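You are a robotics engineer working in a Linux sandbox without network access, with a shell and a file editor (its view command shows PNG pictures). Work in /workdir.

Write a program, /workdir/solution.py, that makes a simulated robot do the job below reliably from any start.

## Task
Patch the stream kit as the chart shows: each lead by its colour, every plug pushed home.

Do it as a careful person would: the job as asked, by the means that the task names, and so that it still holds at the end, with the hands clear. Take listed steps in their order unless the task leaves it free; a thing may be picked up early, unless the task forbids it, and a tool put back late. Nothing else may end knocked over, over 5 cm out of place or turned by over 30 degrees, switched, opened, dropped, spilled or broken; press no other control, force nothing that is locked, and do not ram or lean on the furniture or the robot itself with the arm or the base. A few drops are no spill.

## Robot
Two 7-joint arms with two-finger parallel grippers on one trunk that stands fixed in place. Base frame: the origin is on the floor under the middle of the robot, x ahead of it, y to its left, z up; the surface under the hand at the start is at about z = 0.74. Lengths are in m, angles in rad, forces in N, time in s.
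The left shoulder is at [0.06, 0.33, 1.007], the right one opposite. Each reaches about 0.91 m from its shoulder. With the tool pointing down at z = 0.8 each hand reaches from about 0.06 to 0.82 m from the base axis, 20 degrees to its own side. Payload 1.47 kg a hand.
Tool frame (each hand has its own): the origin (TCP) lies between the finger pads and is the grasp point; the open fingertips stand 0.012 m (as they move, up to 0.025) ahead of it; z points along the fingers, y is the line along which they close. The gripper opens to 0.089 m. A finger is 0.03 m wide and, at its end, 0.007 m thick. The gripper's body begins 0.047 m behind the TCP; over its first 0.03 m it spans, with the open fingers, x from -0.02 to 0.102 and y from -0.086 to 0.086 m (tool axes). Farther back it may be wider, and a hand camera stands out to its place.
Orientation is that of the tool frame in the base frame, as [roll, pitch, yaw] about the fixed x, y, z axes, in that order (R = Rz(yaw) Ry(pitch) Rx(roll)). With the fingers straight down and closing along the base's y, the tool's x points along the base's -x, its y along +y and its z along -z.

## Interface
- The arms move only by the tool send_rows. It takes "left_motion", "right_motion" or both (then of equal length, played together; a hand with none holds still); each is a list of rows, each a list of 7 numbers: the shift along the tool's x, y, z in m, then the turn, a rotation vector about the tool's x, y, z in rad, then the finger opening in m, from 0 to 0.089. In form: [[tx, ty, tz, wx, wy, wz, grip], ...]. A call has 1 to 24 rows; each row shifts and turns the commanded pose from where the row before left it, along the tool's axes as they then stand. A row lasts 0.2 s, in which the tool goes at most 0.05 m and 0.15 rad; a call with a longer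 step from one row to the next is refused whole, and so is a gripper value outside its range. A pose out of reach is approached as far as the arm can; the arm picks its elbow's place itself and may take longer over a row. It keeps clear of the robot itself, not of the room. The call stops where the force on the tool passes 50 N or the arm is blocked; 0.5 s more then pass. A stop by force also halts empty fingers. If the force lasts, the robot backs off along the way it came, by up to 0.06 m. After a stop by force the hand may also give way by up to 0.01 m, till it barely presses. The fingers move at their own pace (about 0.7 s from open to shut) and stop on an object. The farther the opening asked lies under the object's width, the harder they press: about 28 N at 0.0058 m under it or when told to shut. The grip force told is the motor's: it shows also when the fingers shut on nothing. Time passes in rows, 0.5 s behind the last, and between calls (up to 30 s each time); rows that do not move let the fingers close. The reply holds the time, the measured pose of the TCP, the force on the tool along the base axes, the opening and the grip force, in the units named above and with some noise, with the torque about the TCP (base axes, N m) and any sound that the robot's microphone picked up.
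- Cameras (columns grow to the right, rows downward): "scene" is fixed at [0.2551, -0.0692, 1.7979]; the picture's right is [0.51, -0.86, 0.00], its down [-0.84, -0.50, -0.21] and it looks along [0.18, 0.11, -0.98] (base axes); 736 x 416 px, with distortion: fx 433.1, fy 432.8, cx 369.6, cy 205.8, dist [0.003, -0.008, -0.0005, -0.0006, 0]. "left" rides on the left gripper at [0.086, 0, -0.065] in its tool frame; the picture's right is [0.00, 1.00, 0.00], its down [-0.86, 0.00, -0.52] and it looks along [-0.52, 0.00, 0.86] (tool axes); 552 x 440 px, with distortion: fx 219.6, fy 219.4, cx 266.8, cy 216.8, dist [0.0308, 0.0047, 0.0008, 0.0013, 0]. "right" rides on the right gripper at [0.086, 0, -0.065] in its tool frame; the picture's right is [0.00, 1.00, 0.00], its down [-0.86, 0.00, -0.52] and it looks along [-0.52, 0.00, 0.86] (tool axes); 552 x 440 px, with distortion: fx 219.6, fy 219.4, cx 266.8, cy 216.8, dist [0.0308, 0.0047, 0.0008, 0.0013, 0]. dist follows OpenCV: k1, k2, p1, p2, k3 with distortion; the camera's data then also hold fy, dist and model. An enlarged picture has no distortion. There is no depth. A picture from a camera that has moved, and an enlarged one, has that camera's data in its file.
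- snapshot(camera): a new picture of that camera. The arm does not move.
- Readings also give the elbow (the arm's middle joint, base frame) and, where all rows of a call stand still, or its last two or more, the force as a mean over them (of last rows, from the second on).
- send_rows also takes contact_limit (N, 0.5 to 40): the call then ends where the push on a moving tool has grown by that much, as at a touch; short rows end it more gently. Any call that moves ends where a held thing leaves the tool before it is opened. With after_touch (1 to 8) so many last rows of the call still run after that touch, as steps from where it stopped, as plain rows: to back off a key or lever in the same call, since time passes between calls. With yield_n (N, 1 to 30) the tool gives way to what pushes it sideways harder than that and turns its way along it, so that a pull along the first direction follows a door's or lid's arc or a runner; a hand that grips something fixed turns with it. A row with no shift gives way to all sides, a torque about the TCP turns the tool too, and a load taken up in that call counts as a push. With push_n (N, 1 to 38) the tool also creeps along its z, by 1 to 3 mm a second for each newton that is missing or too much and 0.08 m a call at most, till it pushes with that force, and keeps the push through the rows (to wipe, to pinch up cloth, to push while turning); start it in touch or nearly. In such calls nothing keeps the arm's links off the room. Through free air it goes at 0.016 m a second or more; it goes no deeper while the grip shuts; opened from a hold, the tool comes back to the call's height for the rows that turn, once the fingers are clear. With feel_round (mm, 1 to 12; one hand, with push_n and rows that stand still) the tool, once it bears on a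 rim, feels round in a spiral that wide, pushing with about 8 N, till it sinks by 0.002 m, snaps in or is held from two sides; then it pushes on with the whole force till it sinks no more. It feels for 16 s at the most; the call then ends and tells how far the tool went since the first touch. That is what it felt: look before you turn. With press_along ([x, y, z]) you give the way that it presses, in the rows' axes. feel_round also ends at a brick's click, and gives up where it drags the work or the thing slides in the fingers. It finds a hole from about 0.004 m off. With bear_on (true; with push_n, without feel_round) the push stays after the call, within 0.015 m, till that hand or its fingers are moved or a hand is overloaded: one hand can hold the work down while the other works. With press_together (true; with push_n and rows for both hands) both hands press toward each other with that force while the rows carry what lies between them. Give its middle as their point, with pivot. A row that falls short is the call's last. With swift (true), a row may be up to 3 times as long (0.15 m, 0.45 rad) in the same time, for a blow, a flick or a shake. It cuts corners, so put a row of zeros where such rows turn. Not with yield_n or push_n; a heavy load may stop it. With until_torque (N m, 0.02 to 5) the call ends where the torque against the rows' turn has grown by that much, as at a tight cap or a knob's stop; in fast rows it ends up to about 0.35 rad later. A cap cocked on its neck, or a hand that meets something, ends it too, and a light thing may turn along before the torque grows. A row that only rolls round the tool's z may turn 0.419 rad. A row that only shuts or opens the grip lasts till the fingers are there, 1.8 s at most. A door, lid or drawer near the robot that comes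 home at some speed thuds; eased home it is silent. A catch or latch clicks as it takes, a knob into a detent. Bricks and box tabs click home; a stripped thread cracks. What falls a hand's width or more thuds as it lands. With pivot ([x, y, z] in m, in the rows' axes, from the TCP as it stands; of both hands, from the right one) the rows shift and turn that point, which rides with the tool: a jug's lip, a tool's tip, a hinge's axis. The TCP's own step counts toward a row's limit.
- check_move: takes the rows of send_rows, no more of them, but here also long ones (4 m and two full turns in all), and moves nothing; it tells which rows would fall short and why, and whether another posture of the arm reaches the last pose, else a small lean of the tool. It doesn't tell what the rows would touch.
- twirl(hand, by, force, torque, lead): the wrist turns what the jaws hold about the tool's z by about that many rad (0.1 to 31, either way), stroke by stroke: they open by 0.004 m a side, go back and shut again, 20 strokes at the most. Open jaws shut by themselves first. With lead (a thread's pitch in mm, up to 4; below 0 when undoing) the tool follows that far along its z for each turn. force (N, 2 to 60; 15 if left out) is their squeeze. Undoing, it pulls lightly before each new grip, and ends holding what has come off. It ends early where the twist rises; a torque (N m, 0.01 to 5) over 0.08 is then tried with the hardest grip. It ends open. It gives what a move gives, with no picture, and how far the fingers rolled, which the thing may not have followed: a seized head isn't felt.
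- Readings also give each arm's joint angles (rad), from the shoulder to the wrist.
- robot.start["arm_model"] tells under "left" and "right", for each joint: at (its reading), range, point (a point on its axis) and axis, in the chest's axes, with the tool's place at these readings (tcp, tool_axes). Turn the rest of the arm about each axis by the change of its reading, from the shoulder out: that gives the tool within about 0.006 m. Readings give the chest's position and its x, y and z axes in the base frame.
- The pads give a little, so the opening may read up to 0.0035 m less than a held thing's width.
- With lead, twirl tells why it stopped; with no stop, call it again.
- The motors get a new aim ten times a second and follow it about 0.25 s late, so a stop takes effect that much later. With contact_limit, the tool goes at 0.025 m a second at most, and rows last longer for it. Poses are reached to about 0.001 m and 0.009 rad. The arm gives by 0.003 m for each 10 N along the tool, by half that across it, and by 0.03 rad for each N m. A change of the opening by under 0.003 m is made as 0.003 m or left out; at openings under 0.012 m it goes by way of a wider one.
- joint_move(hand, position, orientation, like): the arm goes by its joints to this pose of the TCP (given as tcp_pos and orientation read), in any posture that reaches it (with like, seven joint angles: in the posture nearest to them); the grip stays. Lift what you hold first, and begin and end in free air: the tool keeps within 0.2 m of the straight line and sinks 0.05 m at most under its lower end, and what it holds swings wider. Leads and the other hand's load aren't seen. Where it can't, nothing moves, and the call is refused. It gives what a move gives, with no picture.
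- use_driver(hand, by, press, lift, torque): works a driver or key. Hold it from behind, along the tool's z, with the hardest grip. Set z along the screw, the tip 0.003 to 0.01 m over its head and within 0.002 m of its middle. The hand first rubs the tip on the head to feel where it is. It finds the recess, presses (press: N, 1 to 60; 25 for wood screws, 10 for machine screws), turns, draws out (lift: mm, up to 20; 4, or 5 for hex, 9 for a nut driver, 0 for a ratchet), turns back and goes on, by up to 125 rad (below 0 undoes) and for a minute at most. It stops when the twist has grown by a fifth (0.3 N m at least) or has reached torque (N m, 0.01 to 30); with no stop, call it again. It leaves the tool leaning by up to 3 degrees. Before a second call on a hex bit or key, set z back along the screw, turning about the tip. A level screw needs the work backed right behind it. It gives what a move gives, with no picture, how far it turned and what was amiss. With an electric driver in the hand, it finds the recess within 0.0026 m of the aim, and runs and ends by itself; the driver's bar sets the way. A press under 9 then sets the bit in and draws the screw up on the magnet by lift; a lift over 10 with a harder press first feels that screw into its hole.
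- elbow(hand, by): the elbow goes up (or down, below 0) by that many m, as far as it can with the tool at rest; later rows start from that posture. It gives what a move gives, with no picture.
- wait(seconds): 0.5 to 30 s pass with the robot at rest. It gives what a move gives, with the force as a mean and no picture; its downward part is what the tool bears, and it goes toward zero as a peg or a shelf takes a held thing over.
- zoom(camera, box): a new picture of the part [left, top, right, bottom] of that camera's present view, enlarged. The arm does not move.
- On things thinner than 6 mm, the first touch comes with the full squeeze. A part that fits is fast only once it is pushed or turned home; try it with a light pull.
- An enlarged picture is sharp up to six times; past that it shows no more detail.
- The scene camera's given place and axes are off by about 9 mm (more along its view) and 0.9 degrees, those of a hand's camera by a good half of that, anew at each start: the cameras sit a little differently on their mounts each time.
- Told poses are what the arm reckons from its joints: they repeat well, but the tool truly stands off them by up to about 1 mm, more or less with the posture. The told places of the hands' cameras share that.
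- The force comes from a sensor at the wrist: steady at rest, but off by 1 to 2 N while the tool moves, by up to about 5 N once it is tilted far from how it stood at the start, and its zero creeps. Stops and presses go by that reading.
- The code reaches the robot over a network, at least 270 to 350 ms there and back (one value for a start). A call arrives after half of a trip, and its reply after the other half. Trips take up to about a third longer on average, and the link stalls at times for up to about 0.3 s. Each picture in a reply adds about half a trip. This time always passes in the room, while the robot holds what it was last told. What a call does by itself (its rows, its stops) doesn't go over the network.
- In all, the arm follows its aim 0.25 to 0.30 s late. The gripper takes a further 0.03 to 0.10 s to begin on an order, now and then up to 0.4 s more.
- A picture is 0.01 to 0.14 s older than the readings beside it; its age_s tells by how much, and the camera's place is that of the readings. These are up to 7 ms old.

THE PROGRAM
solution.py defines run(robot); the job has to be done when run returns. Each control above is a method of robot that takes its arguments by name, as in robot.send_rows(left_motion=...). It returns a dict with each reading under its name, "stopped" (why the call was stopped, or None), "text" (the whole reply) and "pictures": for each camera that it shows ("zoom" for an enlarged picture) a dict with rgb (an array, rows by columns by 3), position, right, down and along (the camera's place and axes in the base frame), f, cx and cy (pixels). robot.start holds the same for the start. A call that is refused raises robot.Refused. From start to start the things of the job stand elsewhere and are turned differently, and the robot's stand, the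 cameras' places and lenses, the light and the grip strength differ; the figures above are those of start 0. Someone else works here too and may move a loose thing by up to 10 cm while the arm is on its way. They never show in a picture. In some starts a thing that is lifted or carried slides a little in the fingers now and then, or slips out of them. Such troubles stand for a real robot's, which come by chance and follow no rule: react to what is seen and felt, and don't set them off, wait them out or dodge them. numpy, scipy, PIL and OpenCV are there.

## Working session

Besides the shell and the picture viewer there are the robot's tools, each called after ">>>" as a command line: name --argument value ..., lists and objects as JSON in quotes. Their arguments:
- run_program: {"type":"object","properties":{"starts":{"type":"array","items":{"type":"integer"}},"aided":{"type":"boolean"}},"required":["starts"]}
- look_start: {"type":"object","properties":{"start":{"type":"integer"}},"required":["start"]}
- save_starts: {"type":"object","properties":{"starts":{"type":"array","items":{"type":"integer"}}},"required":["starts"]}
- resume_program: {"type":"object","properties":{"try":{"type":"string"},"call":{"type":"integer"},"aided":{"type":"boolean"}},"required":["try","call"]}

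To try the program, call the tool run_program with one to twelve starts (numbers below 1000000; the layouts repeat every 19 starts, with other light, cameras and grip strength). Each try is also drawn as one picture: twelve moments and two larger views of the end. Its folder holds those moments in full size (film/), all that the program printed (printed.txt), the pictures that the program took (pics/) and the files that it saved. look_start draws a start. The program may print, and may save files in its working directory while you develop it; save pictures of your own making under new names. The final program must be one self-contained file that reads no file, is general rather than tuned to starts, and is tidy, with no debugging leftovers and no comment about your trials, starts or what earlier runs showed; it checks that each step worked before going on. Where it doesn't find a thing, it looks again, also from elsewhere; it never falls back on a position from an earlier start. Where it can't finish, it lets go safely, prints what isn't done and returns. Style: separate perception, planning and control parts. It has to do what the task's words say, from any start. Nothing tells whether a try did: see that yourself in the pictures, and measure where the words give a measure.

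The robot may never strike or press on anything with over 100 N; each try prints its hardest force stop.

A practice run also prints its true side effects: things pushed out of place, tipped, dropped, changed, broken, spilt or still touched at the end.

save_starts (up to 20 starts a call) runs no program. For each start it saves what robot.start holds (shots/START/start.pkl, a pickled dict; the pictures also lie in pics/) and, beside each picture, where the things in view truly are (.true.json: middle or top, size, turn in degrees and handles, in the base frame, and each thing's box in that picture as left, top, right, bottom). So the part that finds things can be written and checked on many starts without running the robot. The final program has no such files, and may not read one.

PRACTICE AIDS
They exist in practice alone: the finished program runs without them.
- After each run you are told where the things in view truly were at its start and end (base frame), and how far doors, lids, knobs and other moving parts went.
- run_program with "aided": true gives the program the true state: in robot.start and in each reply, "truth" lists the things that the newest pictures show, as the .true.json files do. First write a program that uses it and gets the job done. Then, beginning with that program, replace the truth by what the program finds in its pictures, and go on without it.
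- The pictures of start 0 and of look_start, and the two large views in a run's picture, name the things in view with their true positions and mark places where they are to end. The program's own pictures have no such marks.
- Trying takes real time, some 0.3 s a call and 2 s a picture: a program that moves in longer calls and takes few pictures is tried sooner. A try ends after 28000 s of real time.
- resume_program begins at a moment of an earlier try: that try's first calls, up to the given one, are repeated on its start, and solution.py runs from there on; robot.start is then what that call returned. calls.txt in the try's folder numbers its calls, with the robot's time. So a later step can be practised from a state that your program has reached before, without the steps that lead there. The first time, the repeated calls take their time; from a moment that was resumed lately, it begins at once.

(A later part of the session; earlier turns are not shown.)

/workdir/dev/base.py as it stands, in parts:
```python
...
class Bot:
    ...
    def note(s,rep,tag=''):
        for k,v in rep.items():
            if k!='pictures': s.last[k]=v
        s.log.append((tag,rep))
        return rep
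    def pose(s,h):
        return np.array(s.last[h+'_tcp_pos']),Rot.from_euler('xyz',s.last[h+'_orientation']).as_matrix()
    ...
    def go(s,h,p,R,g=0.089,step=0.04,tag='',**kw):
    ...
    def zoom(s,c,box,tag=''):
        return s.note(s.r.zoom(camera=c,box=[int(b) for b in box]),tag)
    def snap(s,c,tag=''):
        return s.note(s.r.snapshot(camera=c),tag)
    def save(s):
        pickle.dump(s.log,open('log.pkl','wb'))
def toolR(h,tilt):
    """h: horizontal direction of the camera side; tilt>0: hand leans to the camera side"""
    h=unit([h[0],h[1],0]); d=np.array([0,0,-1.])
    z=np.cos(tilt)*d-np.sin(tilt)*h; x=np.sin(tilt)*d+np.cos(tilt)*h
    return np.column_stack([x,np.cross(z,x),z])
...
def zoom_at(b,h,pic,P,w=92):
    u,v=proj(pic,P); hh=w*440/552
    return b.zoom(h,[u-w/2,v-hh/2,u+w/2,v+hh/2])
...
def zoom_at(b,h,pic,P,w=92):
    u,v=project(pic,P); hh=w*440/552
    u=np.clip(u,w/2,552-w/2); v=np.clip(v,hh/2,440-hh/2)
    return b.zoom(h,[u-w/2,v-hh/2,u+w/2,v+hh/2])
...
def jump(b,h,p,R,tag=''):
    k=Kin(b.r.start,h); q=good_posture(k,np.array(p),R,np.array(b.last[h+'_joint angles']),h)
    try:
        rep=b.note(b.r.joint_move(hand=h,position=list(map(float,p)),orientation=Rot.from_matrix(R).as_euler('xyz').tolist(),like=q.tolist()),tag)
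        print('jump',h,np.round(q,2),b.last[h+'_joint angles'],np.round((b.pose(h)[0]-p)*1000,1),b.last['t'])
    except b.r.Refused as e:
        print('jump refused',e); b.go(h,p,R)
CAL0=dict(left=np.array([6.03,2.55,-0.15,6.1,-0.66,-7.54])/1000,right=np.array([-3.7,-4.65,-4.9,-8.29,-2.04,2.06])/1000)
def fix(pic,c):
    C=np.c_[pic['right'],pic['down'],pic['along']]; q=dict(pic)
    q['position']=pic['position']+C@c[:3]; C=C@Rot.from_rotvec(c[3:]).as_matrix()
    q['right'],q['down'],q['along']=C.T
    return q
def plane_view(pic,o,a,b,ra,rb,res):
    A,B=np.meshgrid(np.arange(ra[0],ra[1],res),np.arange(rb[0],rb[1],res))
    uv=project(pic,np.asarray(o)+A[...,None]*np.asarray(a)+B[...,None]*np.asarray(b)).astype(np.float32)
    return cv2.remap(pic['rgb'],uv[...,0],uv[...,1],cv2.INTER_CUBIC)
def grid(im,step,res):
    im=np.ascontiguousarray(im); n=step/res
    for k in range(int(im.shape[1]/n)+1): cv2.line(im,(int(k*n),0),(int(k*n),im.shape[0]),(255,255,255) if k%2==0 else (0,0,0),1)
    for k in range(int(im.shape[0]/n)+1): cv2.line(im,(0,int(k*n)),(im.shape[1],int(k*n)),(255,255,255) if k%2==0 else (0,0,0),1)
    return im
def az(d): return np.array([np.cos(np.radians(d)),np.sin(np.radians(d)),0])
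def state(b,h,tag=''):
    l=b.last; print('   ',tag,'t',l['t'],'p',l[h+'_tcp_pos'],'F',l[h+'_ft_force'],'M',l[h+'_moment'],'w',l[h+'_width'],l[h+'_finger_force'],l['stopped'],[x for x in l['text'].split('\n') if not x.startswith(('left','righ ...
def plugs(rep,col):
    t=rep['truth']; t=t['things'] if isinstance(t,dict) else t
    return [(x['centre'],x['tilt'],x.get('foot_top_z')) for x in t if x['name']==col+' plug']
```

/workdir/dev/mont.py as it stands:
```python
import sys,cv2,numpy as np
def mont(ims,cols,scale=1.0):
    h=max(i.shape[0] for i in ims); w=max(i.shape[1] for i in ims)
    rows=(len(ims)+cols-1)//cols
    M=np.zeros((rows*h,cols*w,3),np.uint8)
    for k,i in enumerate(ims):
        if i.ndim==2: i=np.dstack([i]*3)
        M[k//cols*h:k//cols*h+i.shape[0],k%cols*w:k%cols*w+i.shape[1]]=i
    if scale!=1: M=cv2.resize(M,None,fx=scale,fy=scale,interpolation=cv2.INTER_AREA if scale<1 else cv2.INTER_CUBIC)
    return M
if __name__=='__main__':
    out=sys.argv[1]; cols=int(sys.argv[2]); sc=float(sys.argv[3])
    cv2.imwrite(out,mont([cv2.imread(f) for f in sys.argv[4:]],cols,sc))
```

View /workdir/v/a.png

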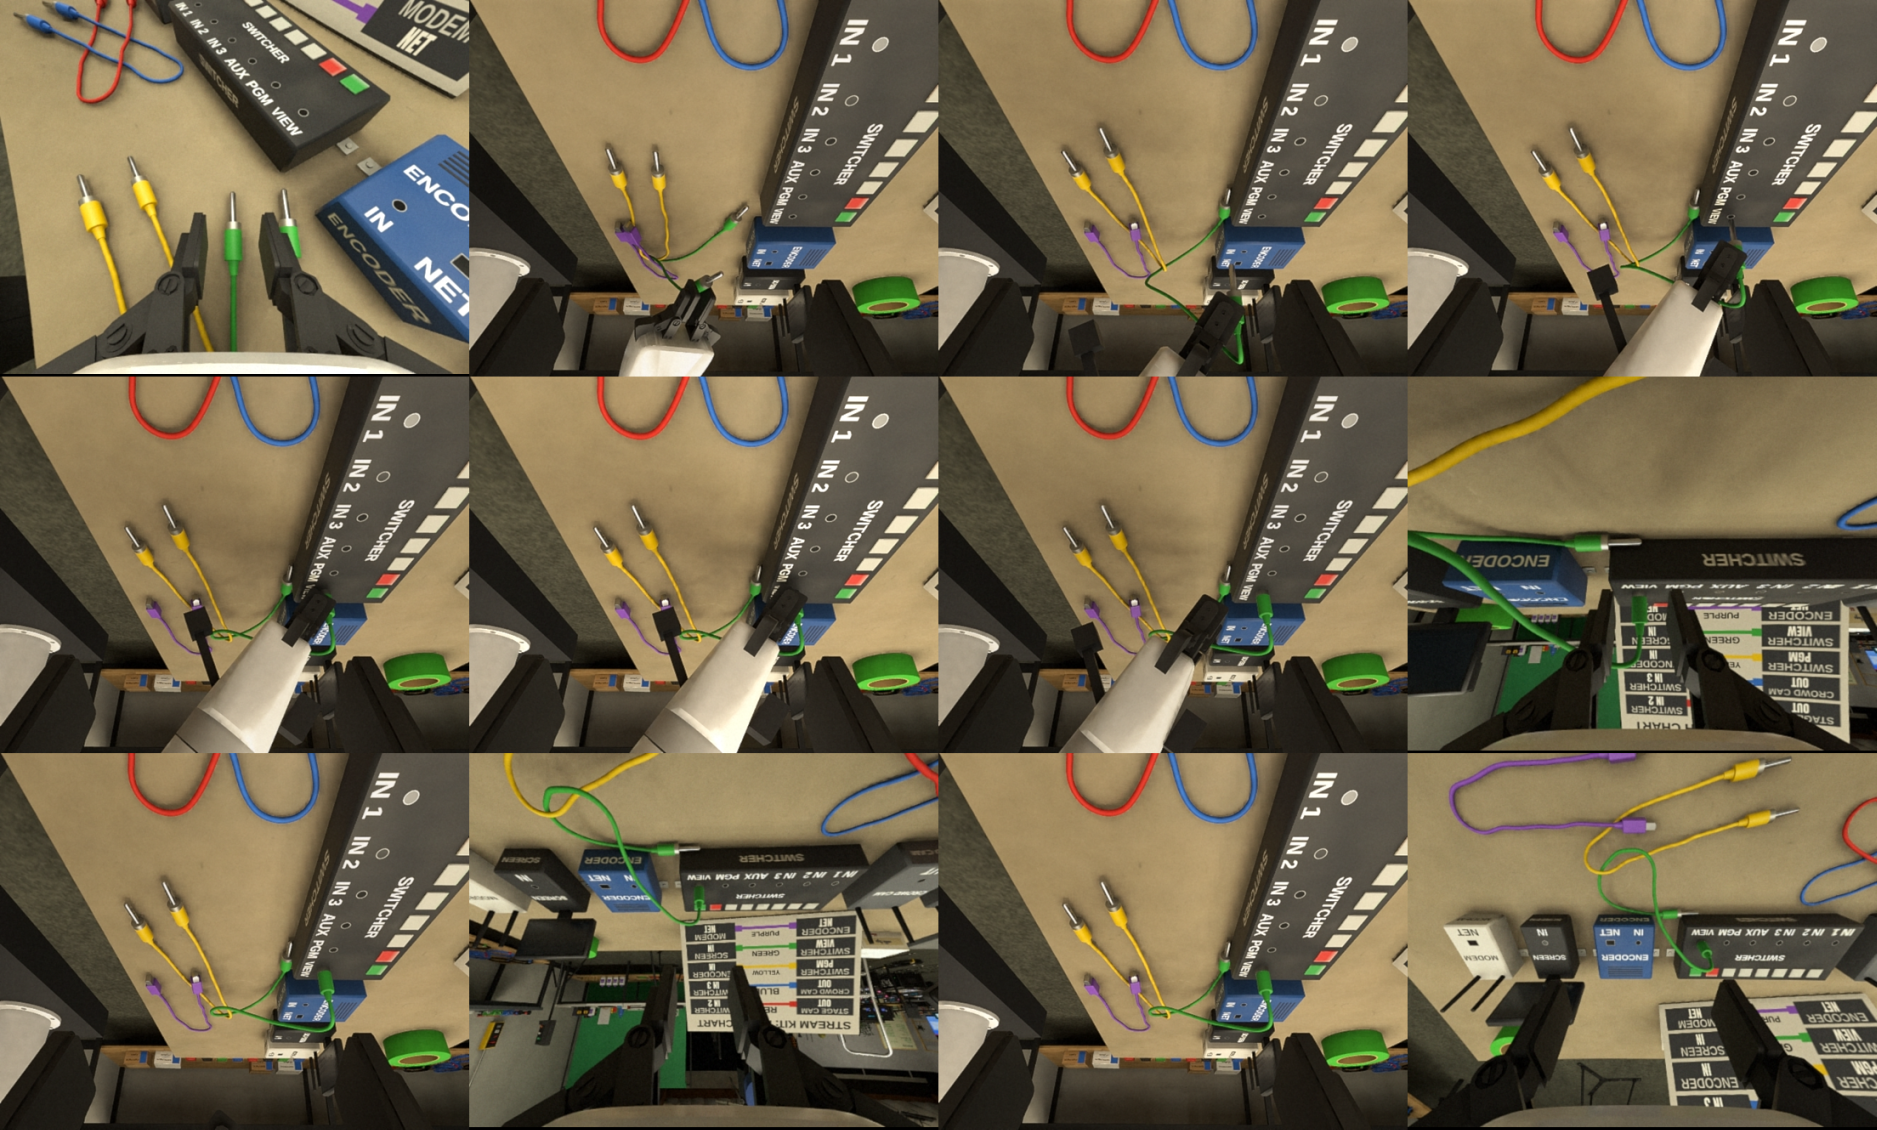

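```bash
cd /workdir; python3 - <<'E'
import pickle
L=pickle.load(open('runs/007_start0/log.pkl','rb'))
for t,r in L:
    if 't' in r and 26<r['t']<38: print([l for l in r['text'].split('\n') if not l.startswith(('left','chest'))],'\n')
E
cat > solution.py <<'E'
import sys; sys.path.insert(0,'/workdir/dev')
from base import *
def run(robot):
    b=Bot(robot); H='right'
    def obs():
        b.zoom('left',[100,60,440,331])
    def pick(rear,u,a,L):
        R=toolR(u,a-np.pi/2)
        corner=np.array([-0.015,0,0.0245])
        C=rear+0.010*u; C[2]=0.7415
        p=C-R@corner
        jump(b,H,p+[0,0,0.12],R)
        b.go(H,p+[0,0,0.03],R,0.03); b.snap(H)
        b.go(H,p,R,0.03,contact_limit=5); state(b,H)
        b.note(robot.send_rows(right_motion=[[0,0,0,0,0,0,0.0]])); state(b,H)
        p1,R1=b.pose(H)
        tip_t=R1.T@(rear+L*u-p1)
        b.go(H,p+[0,0,0.06],R,0.0); state(b,H); b.zoom(H,[200,190,334,297])
        return tip_t
    try:
        a=np.radians(35)
        u=az(95.5); rear=np.array([0.335,-0.197,0.7475])-0.015*u
        jump(b,'left',[0.45,0.02,0.98],toolR([0,1],0.5))
        tip_t=pick(rear,u,a,0.043)
        Ri=toolR([0,1],a); S=np.array([0.5618,-0.4345,0.784])
        hover=S-Ri@tip_t
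        b.go(H,hover+[-0.12,0.05,0.06],toolR([0,1],0),0.0); state(b,H); obs()
        b.go(H,hover+[-0.04,0,0.04],Ri,0.0); state(b,H); obs()
        b.go(H,hover+[0,0,0.005],Ri,0.0); state(b,H); obs(); b.snap(H); b.zoom(H,[200,170,334,277])
        b.go(H,hover+[0,0,-0.006],Ri,0.0,contact_limit=10); state(b,H)
        b.note(robot.send_rows(right_motion=[[0,0,0,0,0,0,0.0]]*12,push_n=30,press_along=(Ri.T@[0,0,-1]).tolist())); state(b,H,'push'); obs(); print(plugs(b.last,'purple'))
        b.note(robot.send_rows(right_motion=[[0,0,0,0,0,0,0.03]])); state(b,H,'open'); obs()
        p,R=b.pose(H)
        b.go(H,p+[0,0.04,0.03],R,0.03); state(b,H); b.snap(H)
        b.go(H,p+[-0.05,0.1,0.15],R,0.035); state(b,H); b.snap(H)
        b.go(H,p+[-0.05,0.1,0.2],toolR([-1,0],0),0.089); state(b,H); obs(); b.snap(H)
        print(plugs(b.last,'purple'))
    finally:
      b.save()
E
```

```text
['t: 26.6', 'right_tcp_pos: [0.5415, -0.0802, 0.8373]', 'right_orientation: [-3.14, 0.609, -3.14]', 'right_ft_force: [0.6, -2.6, 0.7]', 'right_moment: [0.03, -0.08, 0.06]', 'right_width: 0.0148', 'right_finger_force: 28.0', 'right_joint angles: [0.265, 0.265, 0.211, 2.25, -1.361, 0.316, -1.429]', 'right_elbow: [0.1789, -0.286, 1.276]', "right joints allow a turn about the tool's z of: [4.538, -1.571]"] 

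['t: 29.9', 'right_tcp_pos: [0.5428, -0.0795, 0.8159]', 'right_orientation: [3.137, 0.639, 3.131]', 'right_ft_force: [-9.2, -9.5, 30.0]', 'right_mean force: [-5.44, -7.27, 19.72]', 'right_moment: [-0.12, -0.36, -0.07]', 'right_width: 0.0148', 'right_finger_force: 27.8', 'right_joint angles: [0.297, 0.326, 0.18, 2.224, -1.56, 0.321, -1.222]', 'right_elbow: [0.194, -0.279, 1.2682]', "right joints allow a turn about the tool's z of: [4.189, -1.745]", 'heard: snap'] 

['t: 32.4', 'right_tcp_pos: [0.5427, -0.0795, 0.8159]', 'right_orientation: [3.138, 0.639, 3.131]', 'right_ft_force: [-0.1, -0.8, 0.2]', 'right_mean force: [-0.03, -1.07, 0.35]', 'right_moment: [0.07, -0.01, 0.06]', 'right_width: 0.0349', 'right_finger_force: 0.1', 'right_joint angles: [0.298, 0.323, 0.182, 2.225, -1.56, 0.323, -1.22]', 'right_elbow: [0.193, -0.279, 1.2682]', "right joints allow a turn about the tool's z of: [4.363, -1.745]"] 

['t: 34.2', 'right_tcp_pos: [0.4918, -0.0802, 0.8301]', 'right_orientation: [3.134, 0.609, 3.138]', 'right_ft_force: [0.2, -1.2, 0.1]', 'right_moment: [0.12, 0.02, 0.1]', 'right_width: 0.0349', 'right_finger_force: 0.2', 'right_joint angles: [0.307, 0.173, 0.216, 2.384, -1.461, 0.318, -1.265]', 'right_elbow: [0.153, -0.2891, 1.2873]', "right joints allow a turn about the tool's z of: [4.189, -1.745]"] 

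['t: 37.5', 'right_tcp_pos: [0.4436, -0.0789, 0.9654]', 'right_orientation: [3.138, 0.637, 3.128]', 'right_ft_force: [0.1, -0.9, 0.1]', 'right_moment: [0.09, 0.0, 0.07]', 'right_width: 0.0349', 'right_finger_force: 0.0', 'right_joint angles: [0.424, -0.3, 0.244, 2.536, -0.716, 0.49, -1.883]', 'right_elbow: [0.0198, -0.3339, 1.302]', "right joints allow a turn about the tool's z of: [6.283, -1.222]"] 
```

>>> run_program --starts '[0]' --aided true

```text
start 0: the program ran to its end; ended at 41 s after 28 calls; force stops 0; side effects: none; picture: runs/008_start0/film.png
truly, at the start (base frame, m): red lead middle [0.439, 0.171, 0.745]; red plug middle [0.478, 0.304, 0.747], turned -26.0 degrees; red plug middle [0.519, 0.283, 0.747], turned -24.0 degrees; blue lead middle [0.459, 0.162, 0.744]; blue plug middle [0.369, 0.271, 0.748], turned -57.0 degrees; blue plug middle [0.41, 0.288, 0.748], turned -62.0 degrees; yellow lead middle [0.381, -0.182, 0.744]; yellow plug middle [0.362, -0.045, 0.747], turned 180.0 degrees; yellow plug middle [0.407, -0.048, 0.747], turned 177.0 degrees; green lead middle [0.412, -0.257, 0.744]; green plug middle [0.461, -0.13, 0.748], turned 162.0 degrees; green plug middle [0.503, -0.152, 0.747], turned 3.0 degrees; purple lead middle [0.371, -0.319, 0.745]; purple plug middle [0.336, -0.197, 0.747], turned -6.0 degrees; purple plug middle [0.359, -0.191, 0.752], turned -100.0 degrees
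truly, at the end (base frame, m): red lead middle [0.439, 0.171, 0.745]; red plug middle [0.478, 0.304, 0.747], turned -26.0 degrees; red plug middle [0.519, 0.283, 0.747], turned -24.0 degrees; blue lead middle [0.459, 0.162, 0.744]; blue plug middle [0.369, 0.271, 0.748], turned -57.0 degrees; blue plug middle [0.41, 0.288, 0.748], turned -62.0 degrees; yellow lead middle [0.38, -0.182, 0.744]; yellow plug middle [0.361, -0.044, 0.748], turned 178.0 degrees; yellow plug middle [0.407, -0.048, 0.748], turned 177.0 degrees; green lead middle [0.412, -0.257, 0.744]; green plug middle [0.461, -0.13, 0.748], turned 167.0 degrees; green plug middle [0.503, -0.152, 0.748], turned 4.0 degrees; purple lead middle [0.371, -0.319, 0.745]; purple plug middle [0.336, -0.197, 0.747], turned -28.0 degrees; purple plug middle [0.358, -0.191, 0.752], turned -34.0 degrees; patch chart middle [0.829, 0.091, 0.873], turned -84.0 degrees
got ["stopped in row 1 (right hand): the force on the tool changed by as much as was asked; the commanded pose now lies on the row's line, as far along as the tool got"]
     t 13.8 p [0.3374, -0.2135, 0.7855] F [-0.5, 0.3, -0.1] M [-0.04, -0.06, -0.05] w 0.0 22.7 None []
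 right err [-0.5  0.4 -0.3] [-0.     0.006  0.002] [0.091, -0.021, -0.278, 2.721, 1.04, 1.134, -2.663] [0.0, 0.1, -0.1] 0.0 15.2
     t 15.2 p [0.3361, -0.213, 0.8275] F [0.0, 0.1, -0.1] M [-0.02, -0.03, -0.01] w 0.0 22.3 None []
 right err [ 0.4 -1.   0.5] [-0.    -0.006 -0.004] [-0.03, -0.182, -0.016, 2.478, -0.005, 0.841, -1.611] [0.2, 0.1, 0.1] 0.0 18.2
     t 18.2 p [0.4431, -0.3476, 0.8892] F [0.2, 0.1, 0.1] M [-0.03, 0.02, -0.02] w 0.0 23.0 None []
 right err [-0.8 -0.3 -0.8] [ 0.007  0.001 -0.005] [0.019, 0.188, 0.082, 2.176, -0.756, 1.002, -0.976] [0.7, -0.4, 0.2] 0.0 21.3
     t 21.3 p [0.5219, -0.3969, 0.8679] F [0.7, -0.4, 0.2] M [0.05, 0.08, -0.07] w 0.0 22.5 None []
 right err [-1.2  0.1 -0. ] [-0.005  0.005  0.004] [0.028, 0.368, 0.07, 2.033, -0.798, 0.983, -0.944] [0.6, -0.5, 0.6] 0.0 22.9
     t 22.9 p [0.5615, -0.3965, 0.8337] F [0.6, -0.5, 0.6] M [0.1, 0.07, -0.06] w 0.0 22.4 None []
 right err [0.9 0.2 0.3] [-0.    -0.005 -0.004] [0.028, 0.391, 0.065, 2.032, -0.806, 0.96, -0.92] [1.0, -0.3, 0.3] 0.0 26.4
     t 26.4 p [0.5636, -0.3964, 0.823] F [1.0, -0.3, 0.3] M [0.05, 0.11, -0.08] w 0.0 23.4 None []
    push t 29.6 p [0.5677, -0.3918, 0.8075] F [-8.1, 4.3, 29.8] M [-0.14, 0.32, -0.17] w 0.0 23.2 None []
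[([0.336, -0.197, 0.747], 90, [0.74, 0.755]), ([0.358, -0.191, 0.752], 88, [0.744, 0.761])]
    open t 32.4 p [0.5613, -0.3909, 0.8074] F [-16.3, 2.3, 7.8] M [0.13, -0.19, 0.02] w 0.0274 0.1 None []
 right err [ -1.4  -9.1 -18.4] [0.007 0.006 0.003] [0.08, 0.407, 0.093, 2.018, -0.787, 1.004, -0.864] [-5.6, -3.8, -0.7] 0.0288 34.1
     t 34.1 p [0.5599, -0.36, 0.819] F [-5.6, -3.8, -0.7] M [0.2, -0.12, -0.13] w 0.0288 0.0 None []
 right err [3.1 2.8 3. ] [0.006 0.007 0.009] [0.175, 0.11, 0.199, 1.991, -0.607, 1.34, -0.963] [0.6, -0.7, 0.3] 0.0349 36.4
     t 36.4 p [0.5144, -0.2881, 0.9604] F [0.6, -0.7, 0.3] M [0.1, 0.07, -0.08] w 0.0349 0.0 None []
 right err [0.8 0.1 0.7] [-0.004 -0.011 -0.002] [0.122, -0.084, -0.033, 2.018, -0.009, 1.199, -3.046] [0.2, 0.2, 0.1] 0.0886 40.3
     t 40.3 p [0.5121, -0.2908, 1.0081] F [0.2, 0.2, 0.1] M [-0.03, 0.01, -0.02] w 0.0886 0.0 None []
[([0.336, -0.197, 0.747], 90, [0.74, 0.755]), ([0.358, -0.191, 0.752], 88, [0.744, 0.761])]
```

```bash
cd /workdir; python3 dev/mont.py v/a.png 4 0.85 $(ls runs/008_start0/pics/*.png | grep -v 000_)
```

```text
(no output)
```

View /workdir/v/a.png

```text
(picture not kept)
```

```bash
cd /workdir; cat > solution.py <<'E'
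import sys; sys.path.insert(0,'/workdir/dev')
from base import *
def run(robot):
    b=Bot(robot); H='right'
    try:
        def look(h,p,R,T,w):
            jump(b,h,p,R); pic=b.snap(h)['pictures'][h]
            for t in T: zoom_at(b,h,pic,t,w)
        look(H,[0.50,-0.37,0.90],toolR([-1,0],0.6),[[0.63,-0.375,0.82]],260)
        look(H,[0.60,-0.37,0.96],toolR([-1,0],0.0),[[0.62,-0.375,0.82]],260)
        look(H,[0.58,-0.17,0.93],toolR([0,1],0.6),[[0.61,-0.35,0.82]],200)
        look('left',[0.50,0.3,0.90],toolR([-1,0],0.6),[[0.63,0.3,0.82]],300)
        look('left',[0.60,0.3,0.96],toolR([-1,0],0.0),[[0.62,0.3,0.82]],300)
    finally:
      b.save()
E
```

```text
(no output)
```

>>> run_program --starts '[0]' --aided true

```text
start 0: the program ran to its end; ended at 20 s after 15 calls; force stops 0; side effects: none; picture: runs/009_start0/film.png
truly, at the start (base frame, m): red lead middle [0.439, 0.171, 0.745]; red plug middle [0.478, 0.304, 0.747], turned -26.0 degrees; red plug middle [0.519, 0.283, 0.747], turned -24.0 degrees; blue lead middle [0.459, 0.162, 0.744]; blue plug middle [0.369, 0.271, 0.748], turned -57.0 degrees; blue plug middle [0.41, 0.288, 0.748], turned -62.0 degrees; yellow lead middle [0.381, -0.182, 0.744]; yellow plug middle [0.362, -0.045, 0.747], turned 180.0 degrees; yellow plug middle [0.407, -0.048, 0.747], turned 177.0 degrees; green lead middle [0.412, -0.257, 0.744]; green plug middle [0.461, -0.13, 0.748], turned 162.0 degrees; green plug middle [0.503, -0.152, 0.747], turned 3.0 degrees; purple lead middle [0.371, -0.319, 0.745]; purple plug middle [0.336, -0.197, 0.747], turned -6.0 degrees; purple plug middle [0.359, -0.191, 0.752], turned -100.0 degrees
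truly, at the end (base frame, m): red lead middle [0.439, 0.171, 0.745]; red plug middle [0.478, 0.304, 0.747], turned -26.0 degrees; red plug middle [0.519, 0.283, 0.747], turned -24.0 degrees; blue lead middle [0.459, 0.162, 0.744]; blue plug middle [0.369, 0.271, 0.748], turned -57.0 degrees; blue plug middle [0.41, 0.288, 0.748], turned -62.0 degrees; yellow lead middle [0.381, -0.182, 0.744]; yellow plug middle [0.362, -0.045, 0.747], turned 180.0 degrees; yellow plug middle [0.407, -0.048, 0.747], turned 177.0 degrees; green lead middle [0.412, -0.257, 0.744]; green plug middle [0.461, -0.13, 0.748], turned 162.0 degrees; green plug middle [0.503, -0.152, 0.747], turned 3.0 degrees; purple lead middle [0.371, -0.319, 0.745]; purple plug middle [0.336, -0.197, 0.747], turned -6.0 degrees; purple plug middle [0.359, -0.191, 0.752], turned -100.0 degrees; patch chart middle [0.829, 0.091, 0.873], turned -84.0 degrees
jump right [ 0.68 -0.3  -0.97  2.7  -0.96  0.07 -2.53] [0.677, -0.295, -0.967, 2.698, -0.979, 0.065, -2.519] [-0.1 -0.1 -0.5] 2.5
jump right [ 1.99 -1.   -1.51  1.68 -1.    1.56 -2.6 ] [1.991, -0.99, -1.518, 1.681, -0.988, 1.553, -2.597] [0.1 0.2 0. ] 6.3
jump right [ 0.63  0.5  -0.15  1.52 -0.46  1.44 -0.95] [0.616, 0.501, -0.129, 1.527, -0.468, 1.438, -0.939] [ 0.2 -0.1  0.2] 11.1
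jump left [ 0.39 -0.22 -0.47  2.71 -0.92  0.06 -2.34] [0.365, -0.223, -0.44, 2.712, -0.894, 0.056, -2.354] [-0.7  0.2 -0.4] 14.6
jump left [ 2.12 -0.77 -1.68  1.71 -0.78  1.39 -2.58] [2.117, -0.785, -1.67, 1.709, -0.798, 1.401, -2.564] [-0.3 -0.4  0. ] 18.7
```

```bash
cd /workdir; cat > dev/geo4.py <<'E'
import sys,glob; sys.path.insert(0,'dev')
from sock import *; from mont import mont
L=pickle.load(open(sorted(glob.glob('runs/*'))[-1]+'/log.pkl','rb'))
Z=[r['pictures']['zoom'] for t,r in L if 'zoom' in r['pictures']]
Z=[fix(z,CAL0['right' if i<3 else 'left']) for i,z in enumerate(Z)]
g=lambda im:(255*(im[...,::-1]/255)**0.6).astype(np.uint8)
S=np.array([0.5618,-0.1774,0.785])
ims=[grid(g(plane_view(Z[0],S+[0.068,0,0],[0,-1,0],[0,0,-1],(0.06,0.32),(-0.12,0.04),0.0003)),0.01,0.0003),
 grid(g(plane_view(Z[1],S,[0,-1,0],[-1,0,0],(0.06,0.32),(-0.12,0.04),0.0003)),0.01,0.0003),
 grid(g(plane_view(Z[2],S+[0,-0.092,0],[-1,0,0],[0,0,-1],(-0.12,0.06),(-0.12,0.04),0.0003)),0.01,0.0003),
 grid(g(plane_view(Z[3],S+[0.068,0,0],[0,-1,0],[0,0,-1],(-0.6,-0.34),(-0.12,0.04),0.0003)),0.01,0.0003),
 grid(g(plane_view(Z[4],S,[0,-1,0],[-1,0,0],(-0.6,-0.34),(-0.12,0.04),0.0003)),0.01,0.0003)]
print([z['position']-S for z in Z])
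cv2.imwrite('v/a.png',mont(ims,2))
E
python3 dev/geo4.py
```

```text
[array([-0.17578593, -0.19618955,  0.11687983]), array([-0.05512617, -0.19568551,  0.24097261]), array([0.01377871, 0.12127054, 0.146487  ]), array([-0.16959399,  0.4845265 ,  0.1216973 ]), array([-0.04691707,  0.48423385,  0.24086337])]
```

View /workdir/v/a.png

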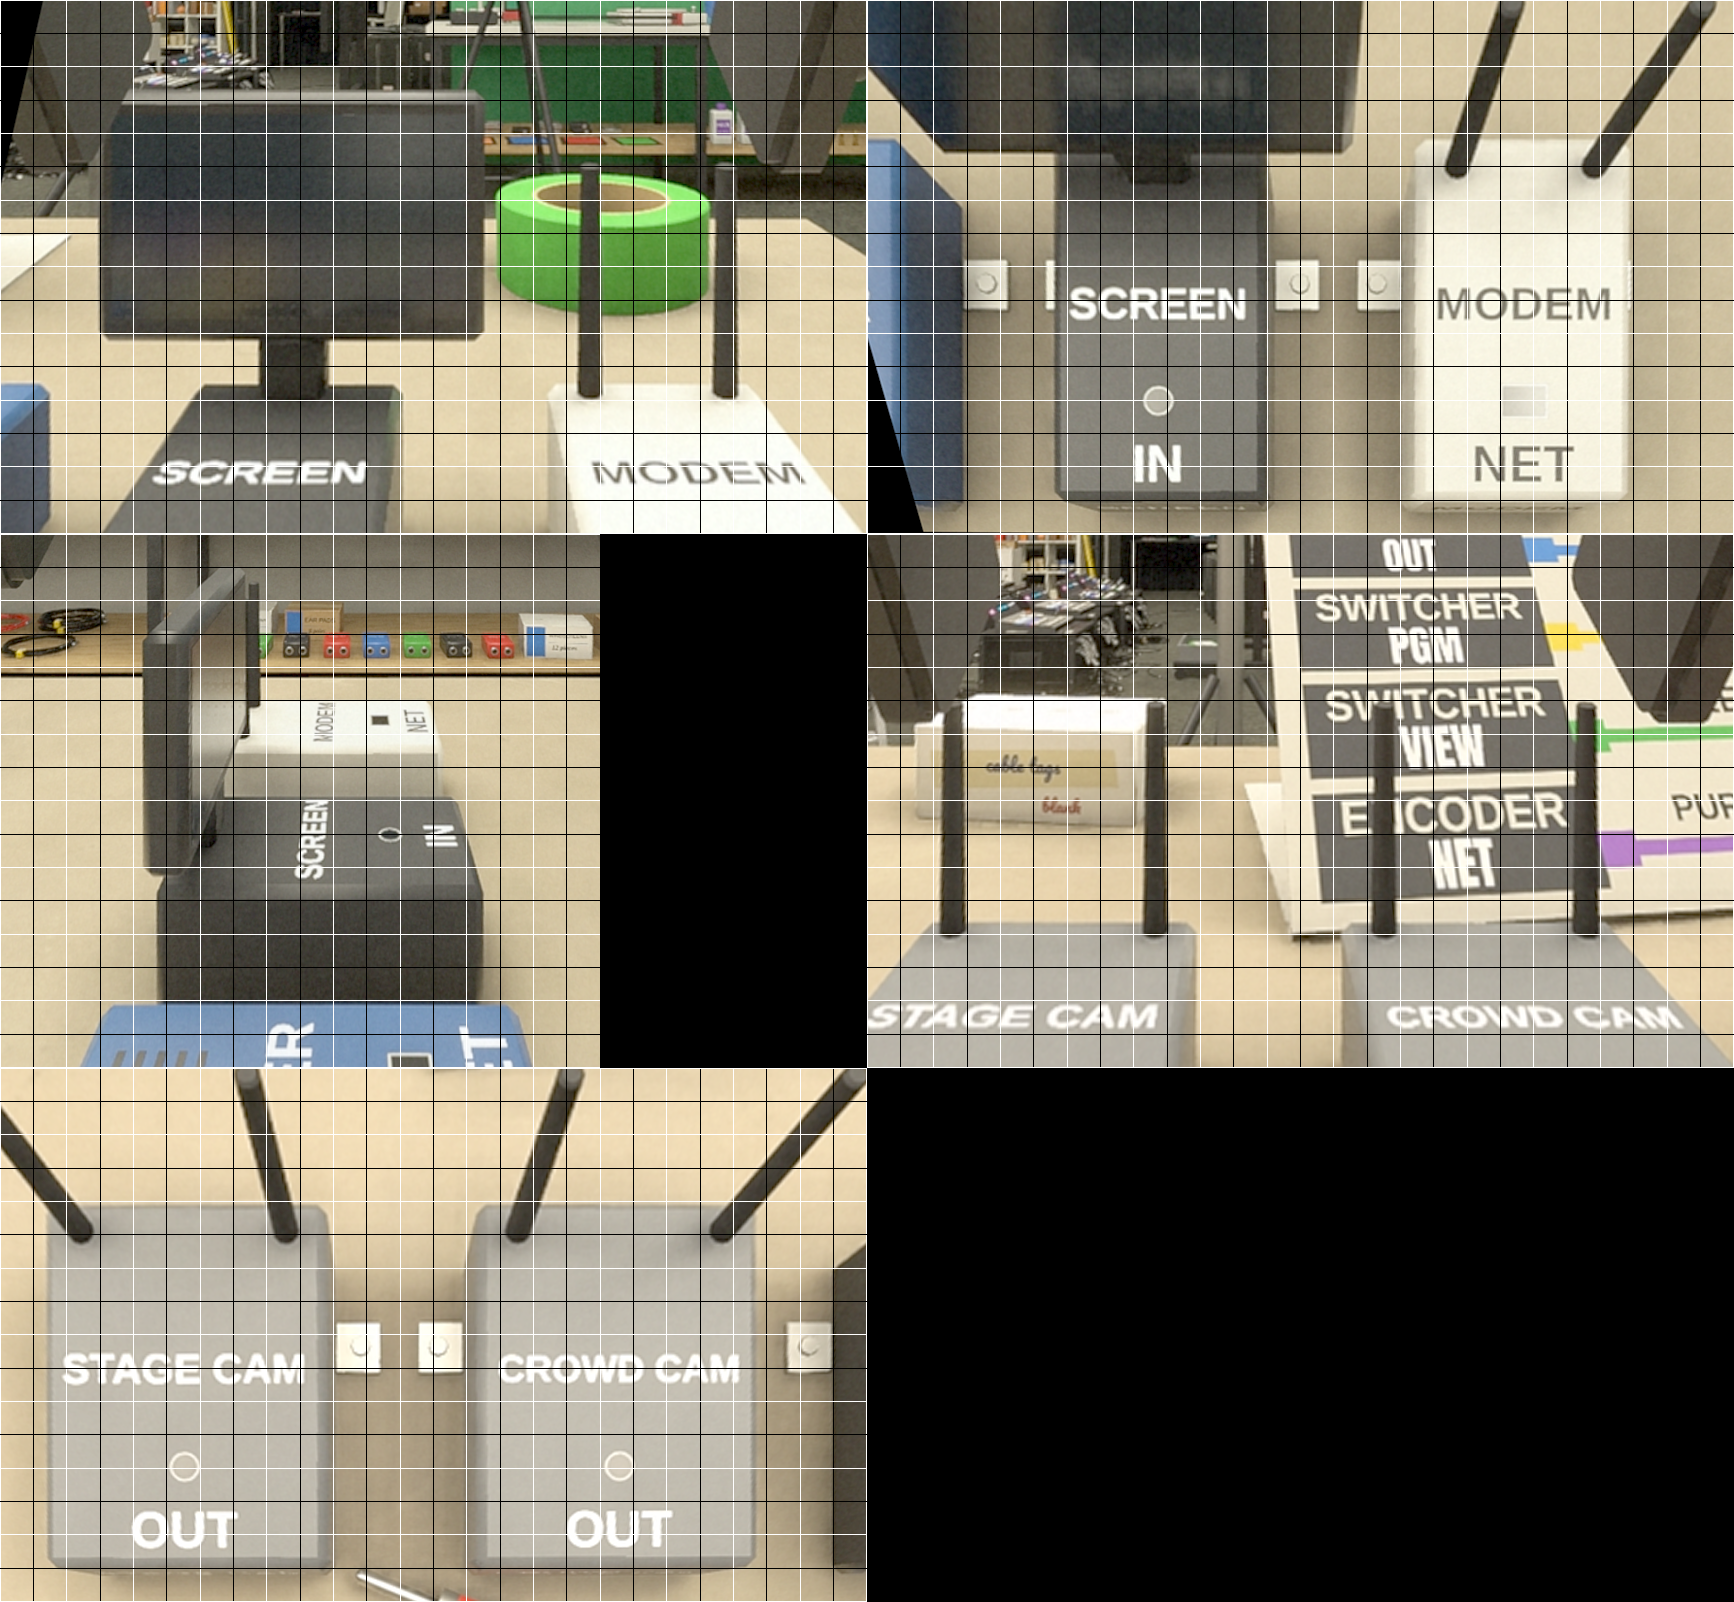

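```bash
cd /workdir; cat >> dev/base.py <<'E'
class Hand:
    def __init__(s,b,h):
        s.b=b; s.h=h; s.sync(); s.g=0.089
    def sync(s): s.p,s.R=s.b.pose(s.h)
    def F(s): return np.array(s.b.last[s.h+'_ft_force'])
    def go(s,p,R=None,g=None,step=0.04,tag='',**kw):
        R=s.R if R is None else R; s.g=s.g if g is None else g; p=np.array(p,float)
        rows=s.b.rows(s.p,s.R,p,R,s.g,step); stop=False
        for i in range(0,len(rows),24):
            rep=s.b.note(s.b.r.send_rows(**{s.h+'_motion':rows[i:i+24]},**kw),tag)
            if rep['stopped']: stop=True; break
        s.p,s.R=p,R
        p2,R2=s.b.pose(s.h); l=s.b.last; h=s.h
        print(f'{tag:8s}',l['t'],'err',np.round((p2-p)*1000,1),np.round(Rot.from_matrix(R2@R.T).as_rotvec(),3),'F',l[h+'_ft_force'],'M',l[h+'_moment'],'w',l[h+'_width'],'STOP' if stop else '',[x for x in l['text'].split('\n') if 'heard' in x])
        if stop: s.sync()
        return not stop
    def jump(s,p,R):
        jump(s.b,s.h,p,R); s.p,s.R=np.array(p),R
E
cat > solution.py <<'E'
import sys; sys.path.insert(0,'/workdir/dev')
from base import *
def run(robot):
    b=Bot(robot); H='right'; h=Hand(b,H)
    def pick(rear,u,a,L,g,side=0):
        R=toolR(u,a-np.pi/2)
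        corner=np.array([-0.015,0,0.0245])
        C=rear+0.009*u; C[2]=0.7412
        p=C-R@corner+side*R[:,1]
        h.jump(p+[0,0,0.12],R)
        h.go(p+[0,0,0.03],R,g); b.snap(H)
        h.go(p,contact_limit=5,tag='down')
        h.go(p-side*R[:,1],g=0,tag='close'); h.go(h.p)
        p1,R1=b.pose(H)
        tip_t=R1.T@(rear+L*u-p1); tip_t[1]=0
        h.go(p+[0,0,0.06],tag='lift'); b.zoom(H,[200,190,334,297])
        return tip_t
    try:
        a=np.radians(30)
        u=az(95.5); rear=np.array([0.335,-0.197,0.7475])-0.015*u
        tip_t=pick(rear,u,a,0.043,0.026,-0.004)
        Ri=toolR([0,1],a); S=np.array([0.5618,-0.4345,0.785])
        hover=S-Ri@tip_t
        print(robot.check_move(right_motion=b.rows(h.p,h.R,hover+[0,0,0.05],Ri,0,step=0.2,turn=0.5)))
        print(robot.check_move(right_motion=b.rows(h.p,h.R,hover+[-0.6,0.3,0.05],Ri,0,step=0.2,turn=0.5)))
        h.go(hover+[-0.12,0.05,0.06],toolR([0,1],0))
        h.go(hover+[-0.04,0,0.04],Ri)
        h.go(hover+[0,0,0.005]); b.snap(H); b.zoom(H,[200,170,334,277])
        for d in [[-0.002,0],[-0.003,0],[0,-0.002],[0,-0.003],[0,-0.004],[0,0.002],[0,0.003]]:
            o=np.r_[d,0]
            h.go(hover+o+[0,0,0.004]); h.go(hover+o+[0,0,-0.005],contact_limit=4,tag=str(d)); h.go(hover+o+[0,0,0.004])
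        b.zoom(H,[200,170,334,277])
        h.go(hover+[0,0,0.004])
        for d in [0.003,0.006,0.009,0.012,0.015,0.018,0.021]:
            h.go(hover+[0,0,-d],tag=str(d))
        print(plugs(b.zoom(H,[200,170,334,277]),'purple'))
        h.go(hover+[0,0,-0.013],tag='unload')
        h.go(hover+[0,0,-0.010],tag='pull')
        h.go(hover+[0,0,-0.013],tag='unload')
        h.go(h.p,g=0.021,tag='open')
        p=h.p
        h.go(p+[0,0.03,0.01],tag='back'); b.snap(H)
        h.go(p+[-0.05,0.1,0.15]); b.snap(H)
        h.go(p+[-0.05,0.1,0.2],toolR([-1,0],0),0.089); b.snap(H)
        print(plugs(b.last,'purple'))
    finally:
      b.save()
E
```

```text
(no output)
```

>>> run_program --starts '[0]' --aided true

```text
start 0: the program ran to its end; ended at 68 s after 56 calls; force stops 0; side effects: none; picture: runs/010_start0/film.png
truly, at the start (base frame, m): red lead middle [0.439, 0.171, 0.745]; red plug middle [0.478, 0.304, 0.747], turned -26.0 degrees; red plug middle [0.519, 0.283, 0.747], turned -24.0 degrees; blue lead middle [0.459, 0.162, 0.744]; blue plug middle [0.369, 0.271, 0.748], turned -57.0 degrees; blue plug middle [0.41, 0.288, 0.748], turned -62.0 degrees; yellow lead middle [0.381, -0.182, 0.744]; yellow plug middle [0.362, -0.045, 0.747], turned 180.0 degrees; yellow plug middle [0.407, -0.048, 0.747], turned 177.0 degrees; green lead middle [0.412, -0.257, 0.744]; green plug middle [0.461, -0.13, 0.748], turned 162.0 degrees; green plug middle [0.503, -0.152, 0.747], turned 3.0 degrees; purple lead middle [0.371, -0.319, 0.745]; purple plug middle [0.336, -0.197, 0.747], turned -6.0 degrees; purple plug middle [0.359, -0.191, 0.752], turned -100.0 degrees
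truly, at the end (base frame, m): red lead middle [0.439, 0.171, 0.745]; red plug middle [0.478, 0.304, 0.747], turned -26.0 degrees; red plug middle [0.519, 0.283, 0.747], turned -24.0 degrees; blue lead middle [0.459, 0.162, 0.744]; blue plug middle [0.369, 0.271, 0.748], turned -57.0 degrees; blue plug middle [0.41, 0.288, 0.748], turned -62.0 degrees; yellow lead middle [0.381, -0.182, 0.744]; yellow plug middle [0.361, -0.044, 0.748], turned 178.0 degrees; yellow plug middle [0.407, -0.048, 0.748], turned 177.0 degrees; green lead middle [0.412, -0.257, 0.744]; green plug middle [0.461, -0.13, 0.748], turned 173.0 degrees; green plug middle [0.503, -0.152, 0.748], turned 11.0 degrees; purple lead middle [0.493, -0.403, 0.778]; purple plug middle [0.562, -0.435, 0.799], turned -90.0 degrees; purple plug middle [0.379, -0.233, 0.751], turned -151.0 degrees
, -0.4, 0.2] M [0.07, 0.06, -0.05] w 0.0148  []
[0, 0.002] 40.5 err [0.  0.1 3.6] [ 0.     0.001 -0.001] F [0.9, -0.5, 0.8] M [0.06, 0.09, -0.06] w 0.0148 STOP []
         41.6 err [-0.3  0.2 -0.2] [ 0.001 -0.001 -0.001] F [0.5, -0.4, 0.1] M [0.07, 0.07, -0.06] w 0.0148  []
         42.6 err [-0.5  0.2 -0.1] [-0.    -0.001  0.001] F [0.7, -0.3, 0.3] M [0.07, 0.08, -0.06] w 0.0148  []
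[0, 0.003] 44.1 err [-0.6  0.1  3.6] [-0.    -0.001 -0.   ] F [1.1, -0.5, 0.7] M [0.06, 0.12, -0.08] w 0.0148 STOP []
         45.2 err [ 0.8  0.2 -0.2] [ 0.001  0.001 -0.001] F [0.7, -0.5, 0.4] M [0.1, 0.1, -0.08] w 0.0148  []
         46.7 err [ 1.1  0.5 -0.6] [-0.001  0.001 -0.001] F [1.0, -0.4, 0.4] M [0.1, 0.13, -0.1] w 0.0148  []
0.003    47.9 err [ 0.8 -0.2 -0.3] [-0.002  0.002  0.001] F [0.1, -1.0, 1.4] M [0.02, 0.13, -0.09] w 0.0148  []
0.006    49.0 err [ 0.6 -0.7  1.5] [-0.004  0.    -0.002] F [0.4, -1.9, 3.0] M [-0.1, 0.09, -0.07] w 0.0148  []
0.009    50.0 err [ 0.7 -0.5  2.6] [-0.005 -0.001 -0.001] F [-0.2, -2.0, 3.9] M [-0.09, 0.11, -0.05] w 0.0148  []
0.012    51.1 err [ 0.7 -0.4  3.8] [-0.007 -0.001 -0.003] F [-1.5, -1.7, 7.2] M [-0.13, 0.17, -0.08] w 0.0148  []
0.015    52.1 err [ 0.8 -0.4  5.4] [-0.009  0.    -0.004] F [-3.2, -1.7, 10.3] M [-0.17, 0.21, -0.11] w 0.0148  []
0.018    53.2 err [ 0.9 -0.2  6.8] [-0.009  0.004 -0.006] F [-5.3, -0.4, 13.4] M [-0.18, 0.34, -0.19] w 0.0148  []
0.021    54.3 err [ 1.  -0.2  6.6] [-0.011  0.002 -0.005] F [-5.1, -0.4, 13.2] M [-0.25, 0.32, -0.18] w 0.0148  ['heard: snap']
[([0.562, -0.435, 0.799], 0, [0.772, 0.825]), ([0.379, -0.233, 0.751], 83, [0.738, 0.764])]
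unload   55.8 err [ 0.6 -0.4 -1.5] [-0.004 -0.001  0.001] F [2.9, -2.3, -1.3] M [-0.1, 0.01, -0.04] w 0.0148  []
pull     56.9 err [ 0.5 -0.6 -4.4] [-0.    -0.001  0.002] F [5.7, -2.6, -7.2] M [0.01, -0.07, 0.05] w 0.0148  []
unload   57.9 err [ 0.5 -0.5 -1.4] [-0.    -0.003  0.003] F [3.3, -2.2, -1.6] M [-0.02, 0.01, 0.0] w 0.0148  []
open     59.2 err [ 0.9 -0.  -0.2] [-0.006  0.005  0.002] F [0.7, -0.5, 0.0] M [0.06, 0.06, -0.06] w 0.0209  []
back     60.4 err [ 0.9  0.7 -0.1] [-0.006  0.005  0.002] F [0.7, 0.1, 0.4] M [-0.01, 0.07, -0.05] w 0.0209  []
         62.9 err [1.1 0.5 0.4] [ 0.003  0.003 -0.001] F [0.7, -0.2, 0.4] M [0.05, 0.07, -0.07] w 0.0209  []
         67.1 err [ 1.8 -0.4 -0.1] [0.001 0.005 0.002] F [0.5, -0.5, -0.1] M [0.05, 0.05, -0.01] w 0.0886  []
[([0.562, -0.435, 0.799], 0, [0.772, 0.825]), ([0.379, -0.233, 0.751], 83, [0.738, 0.764])]
```

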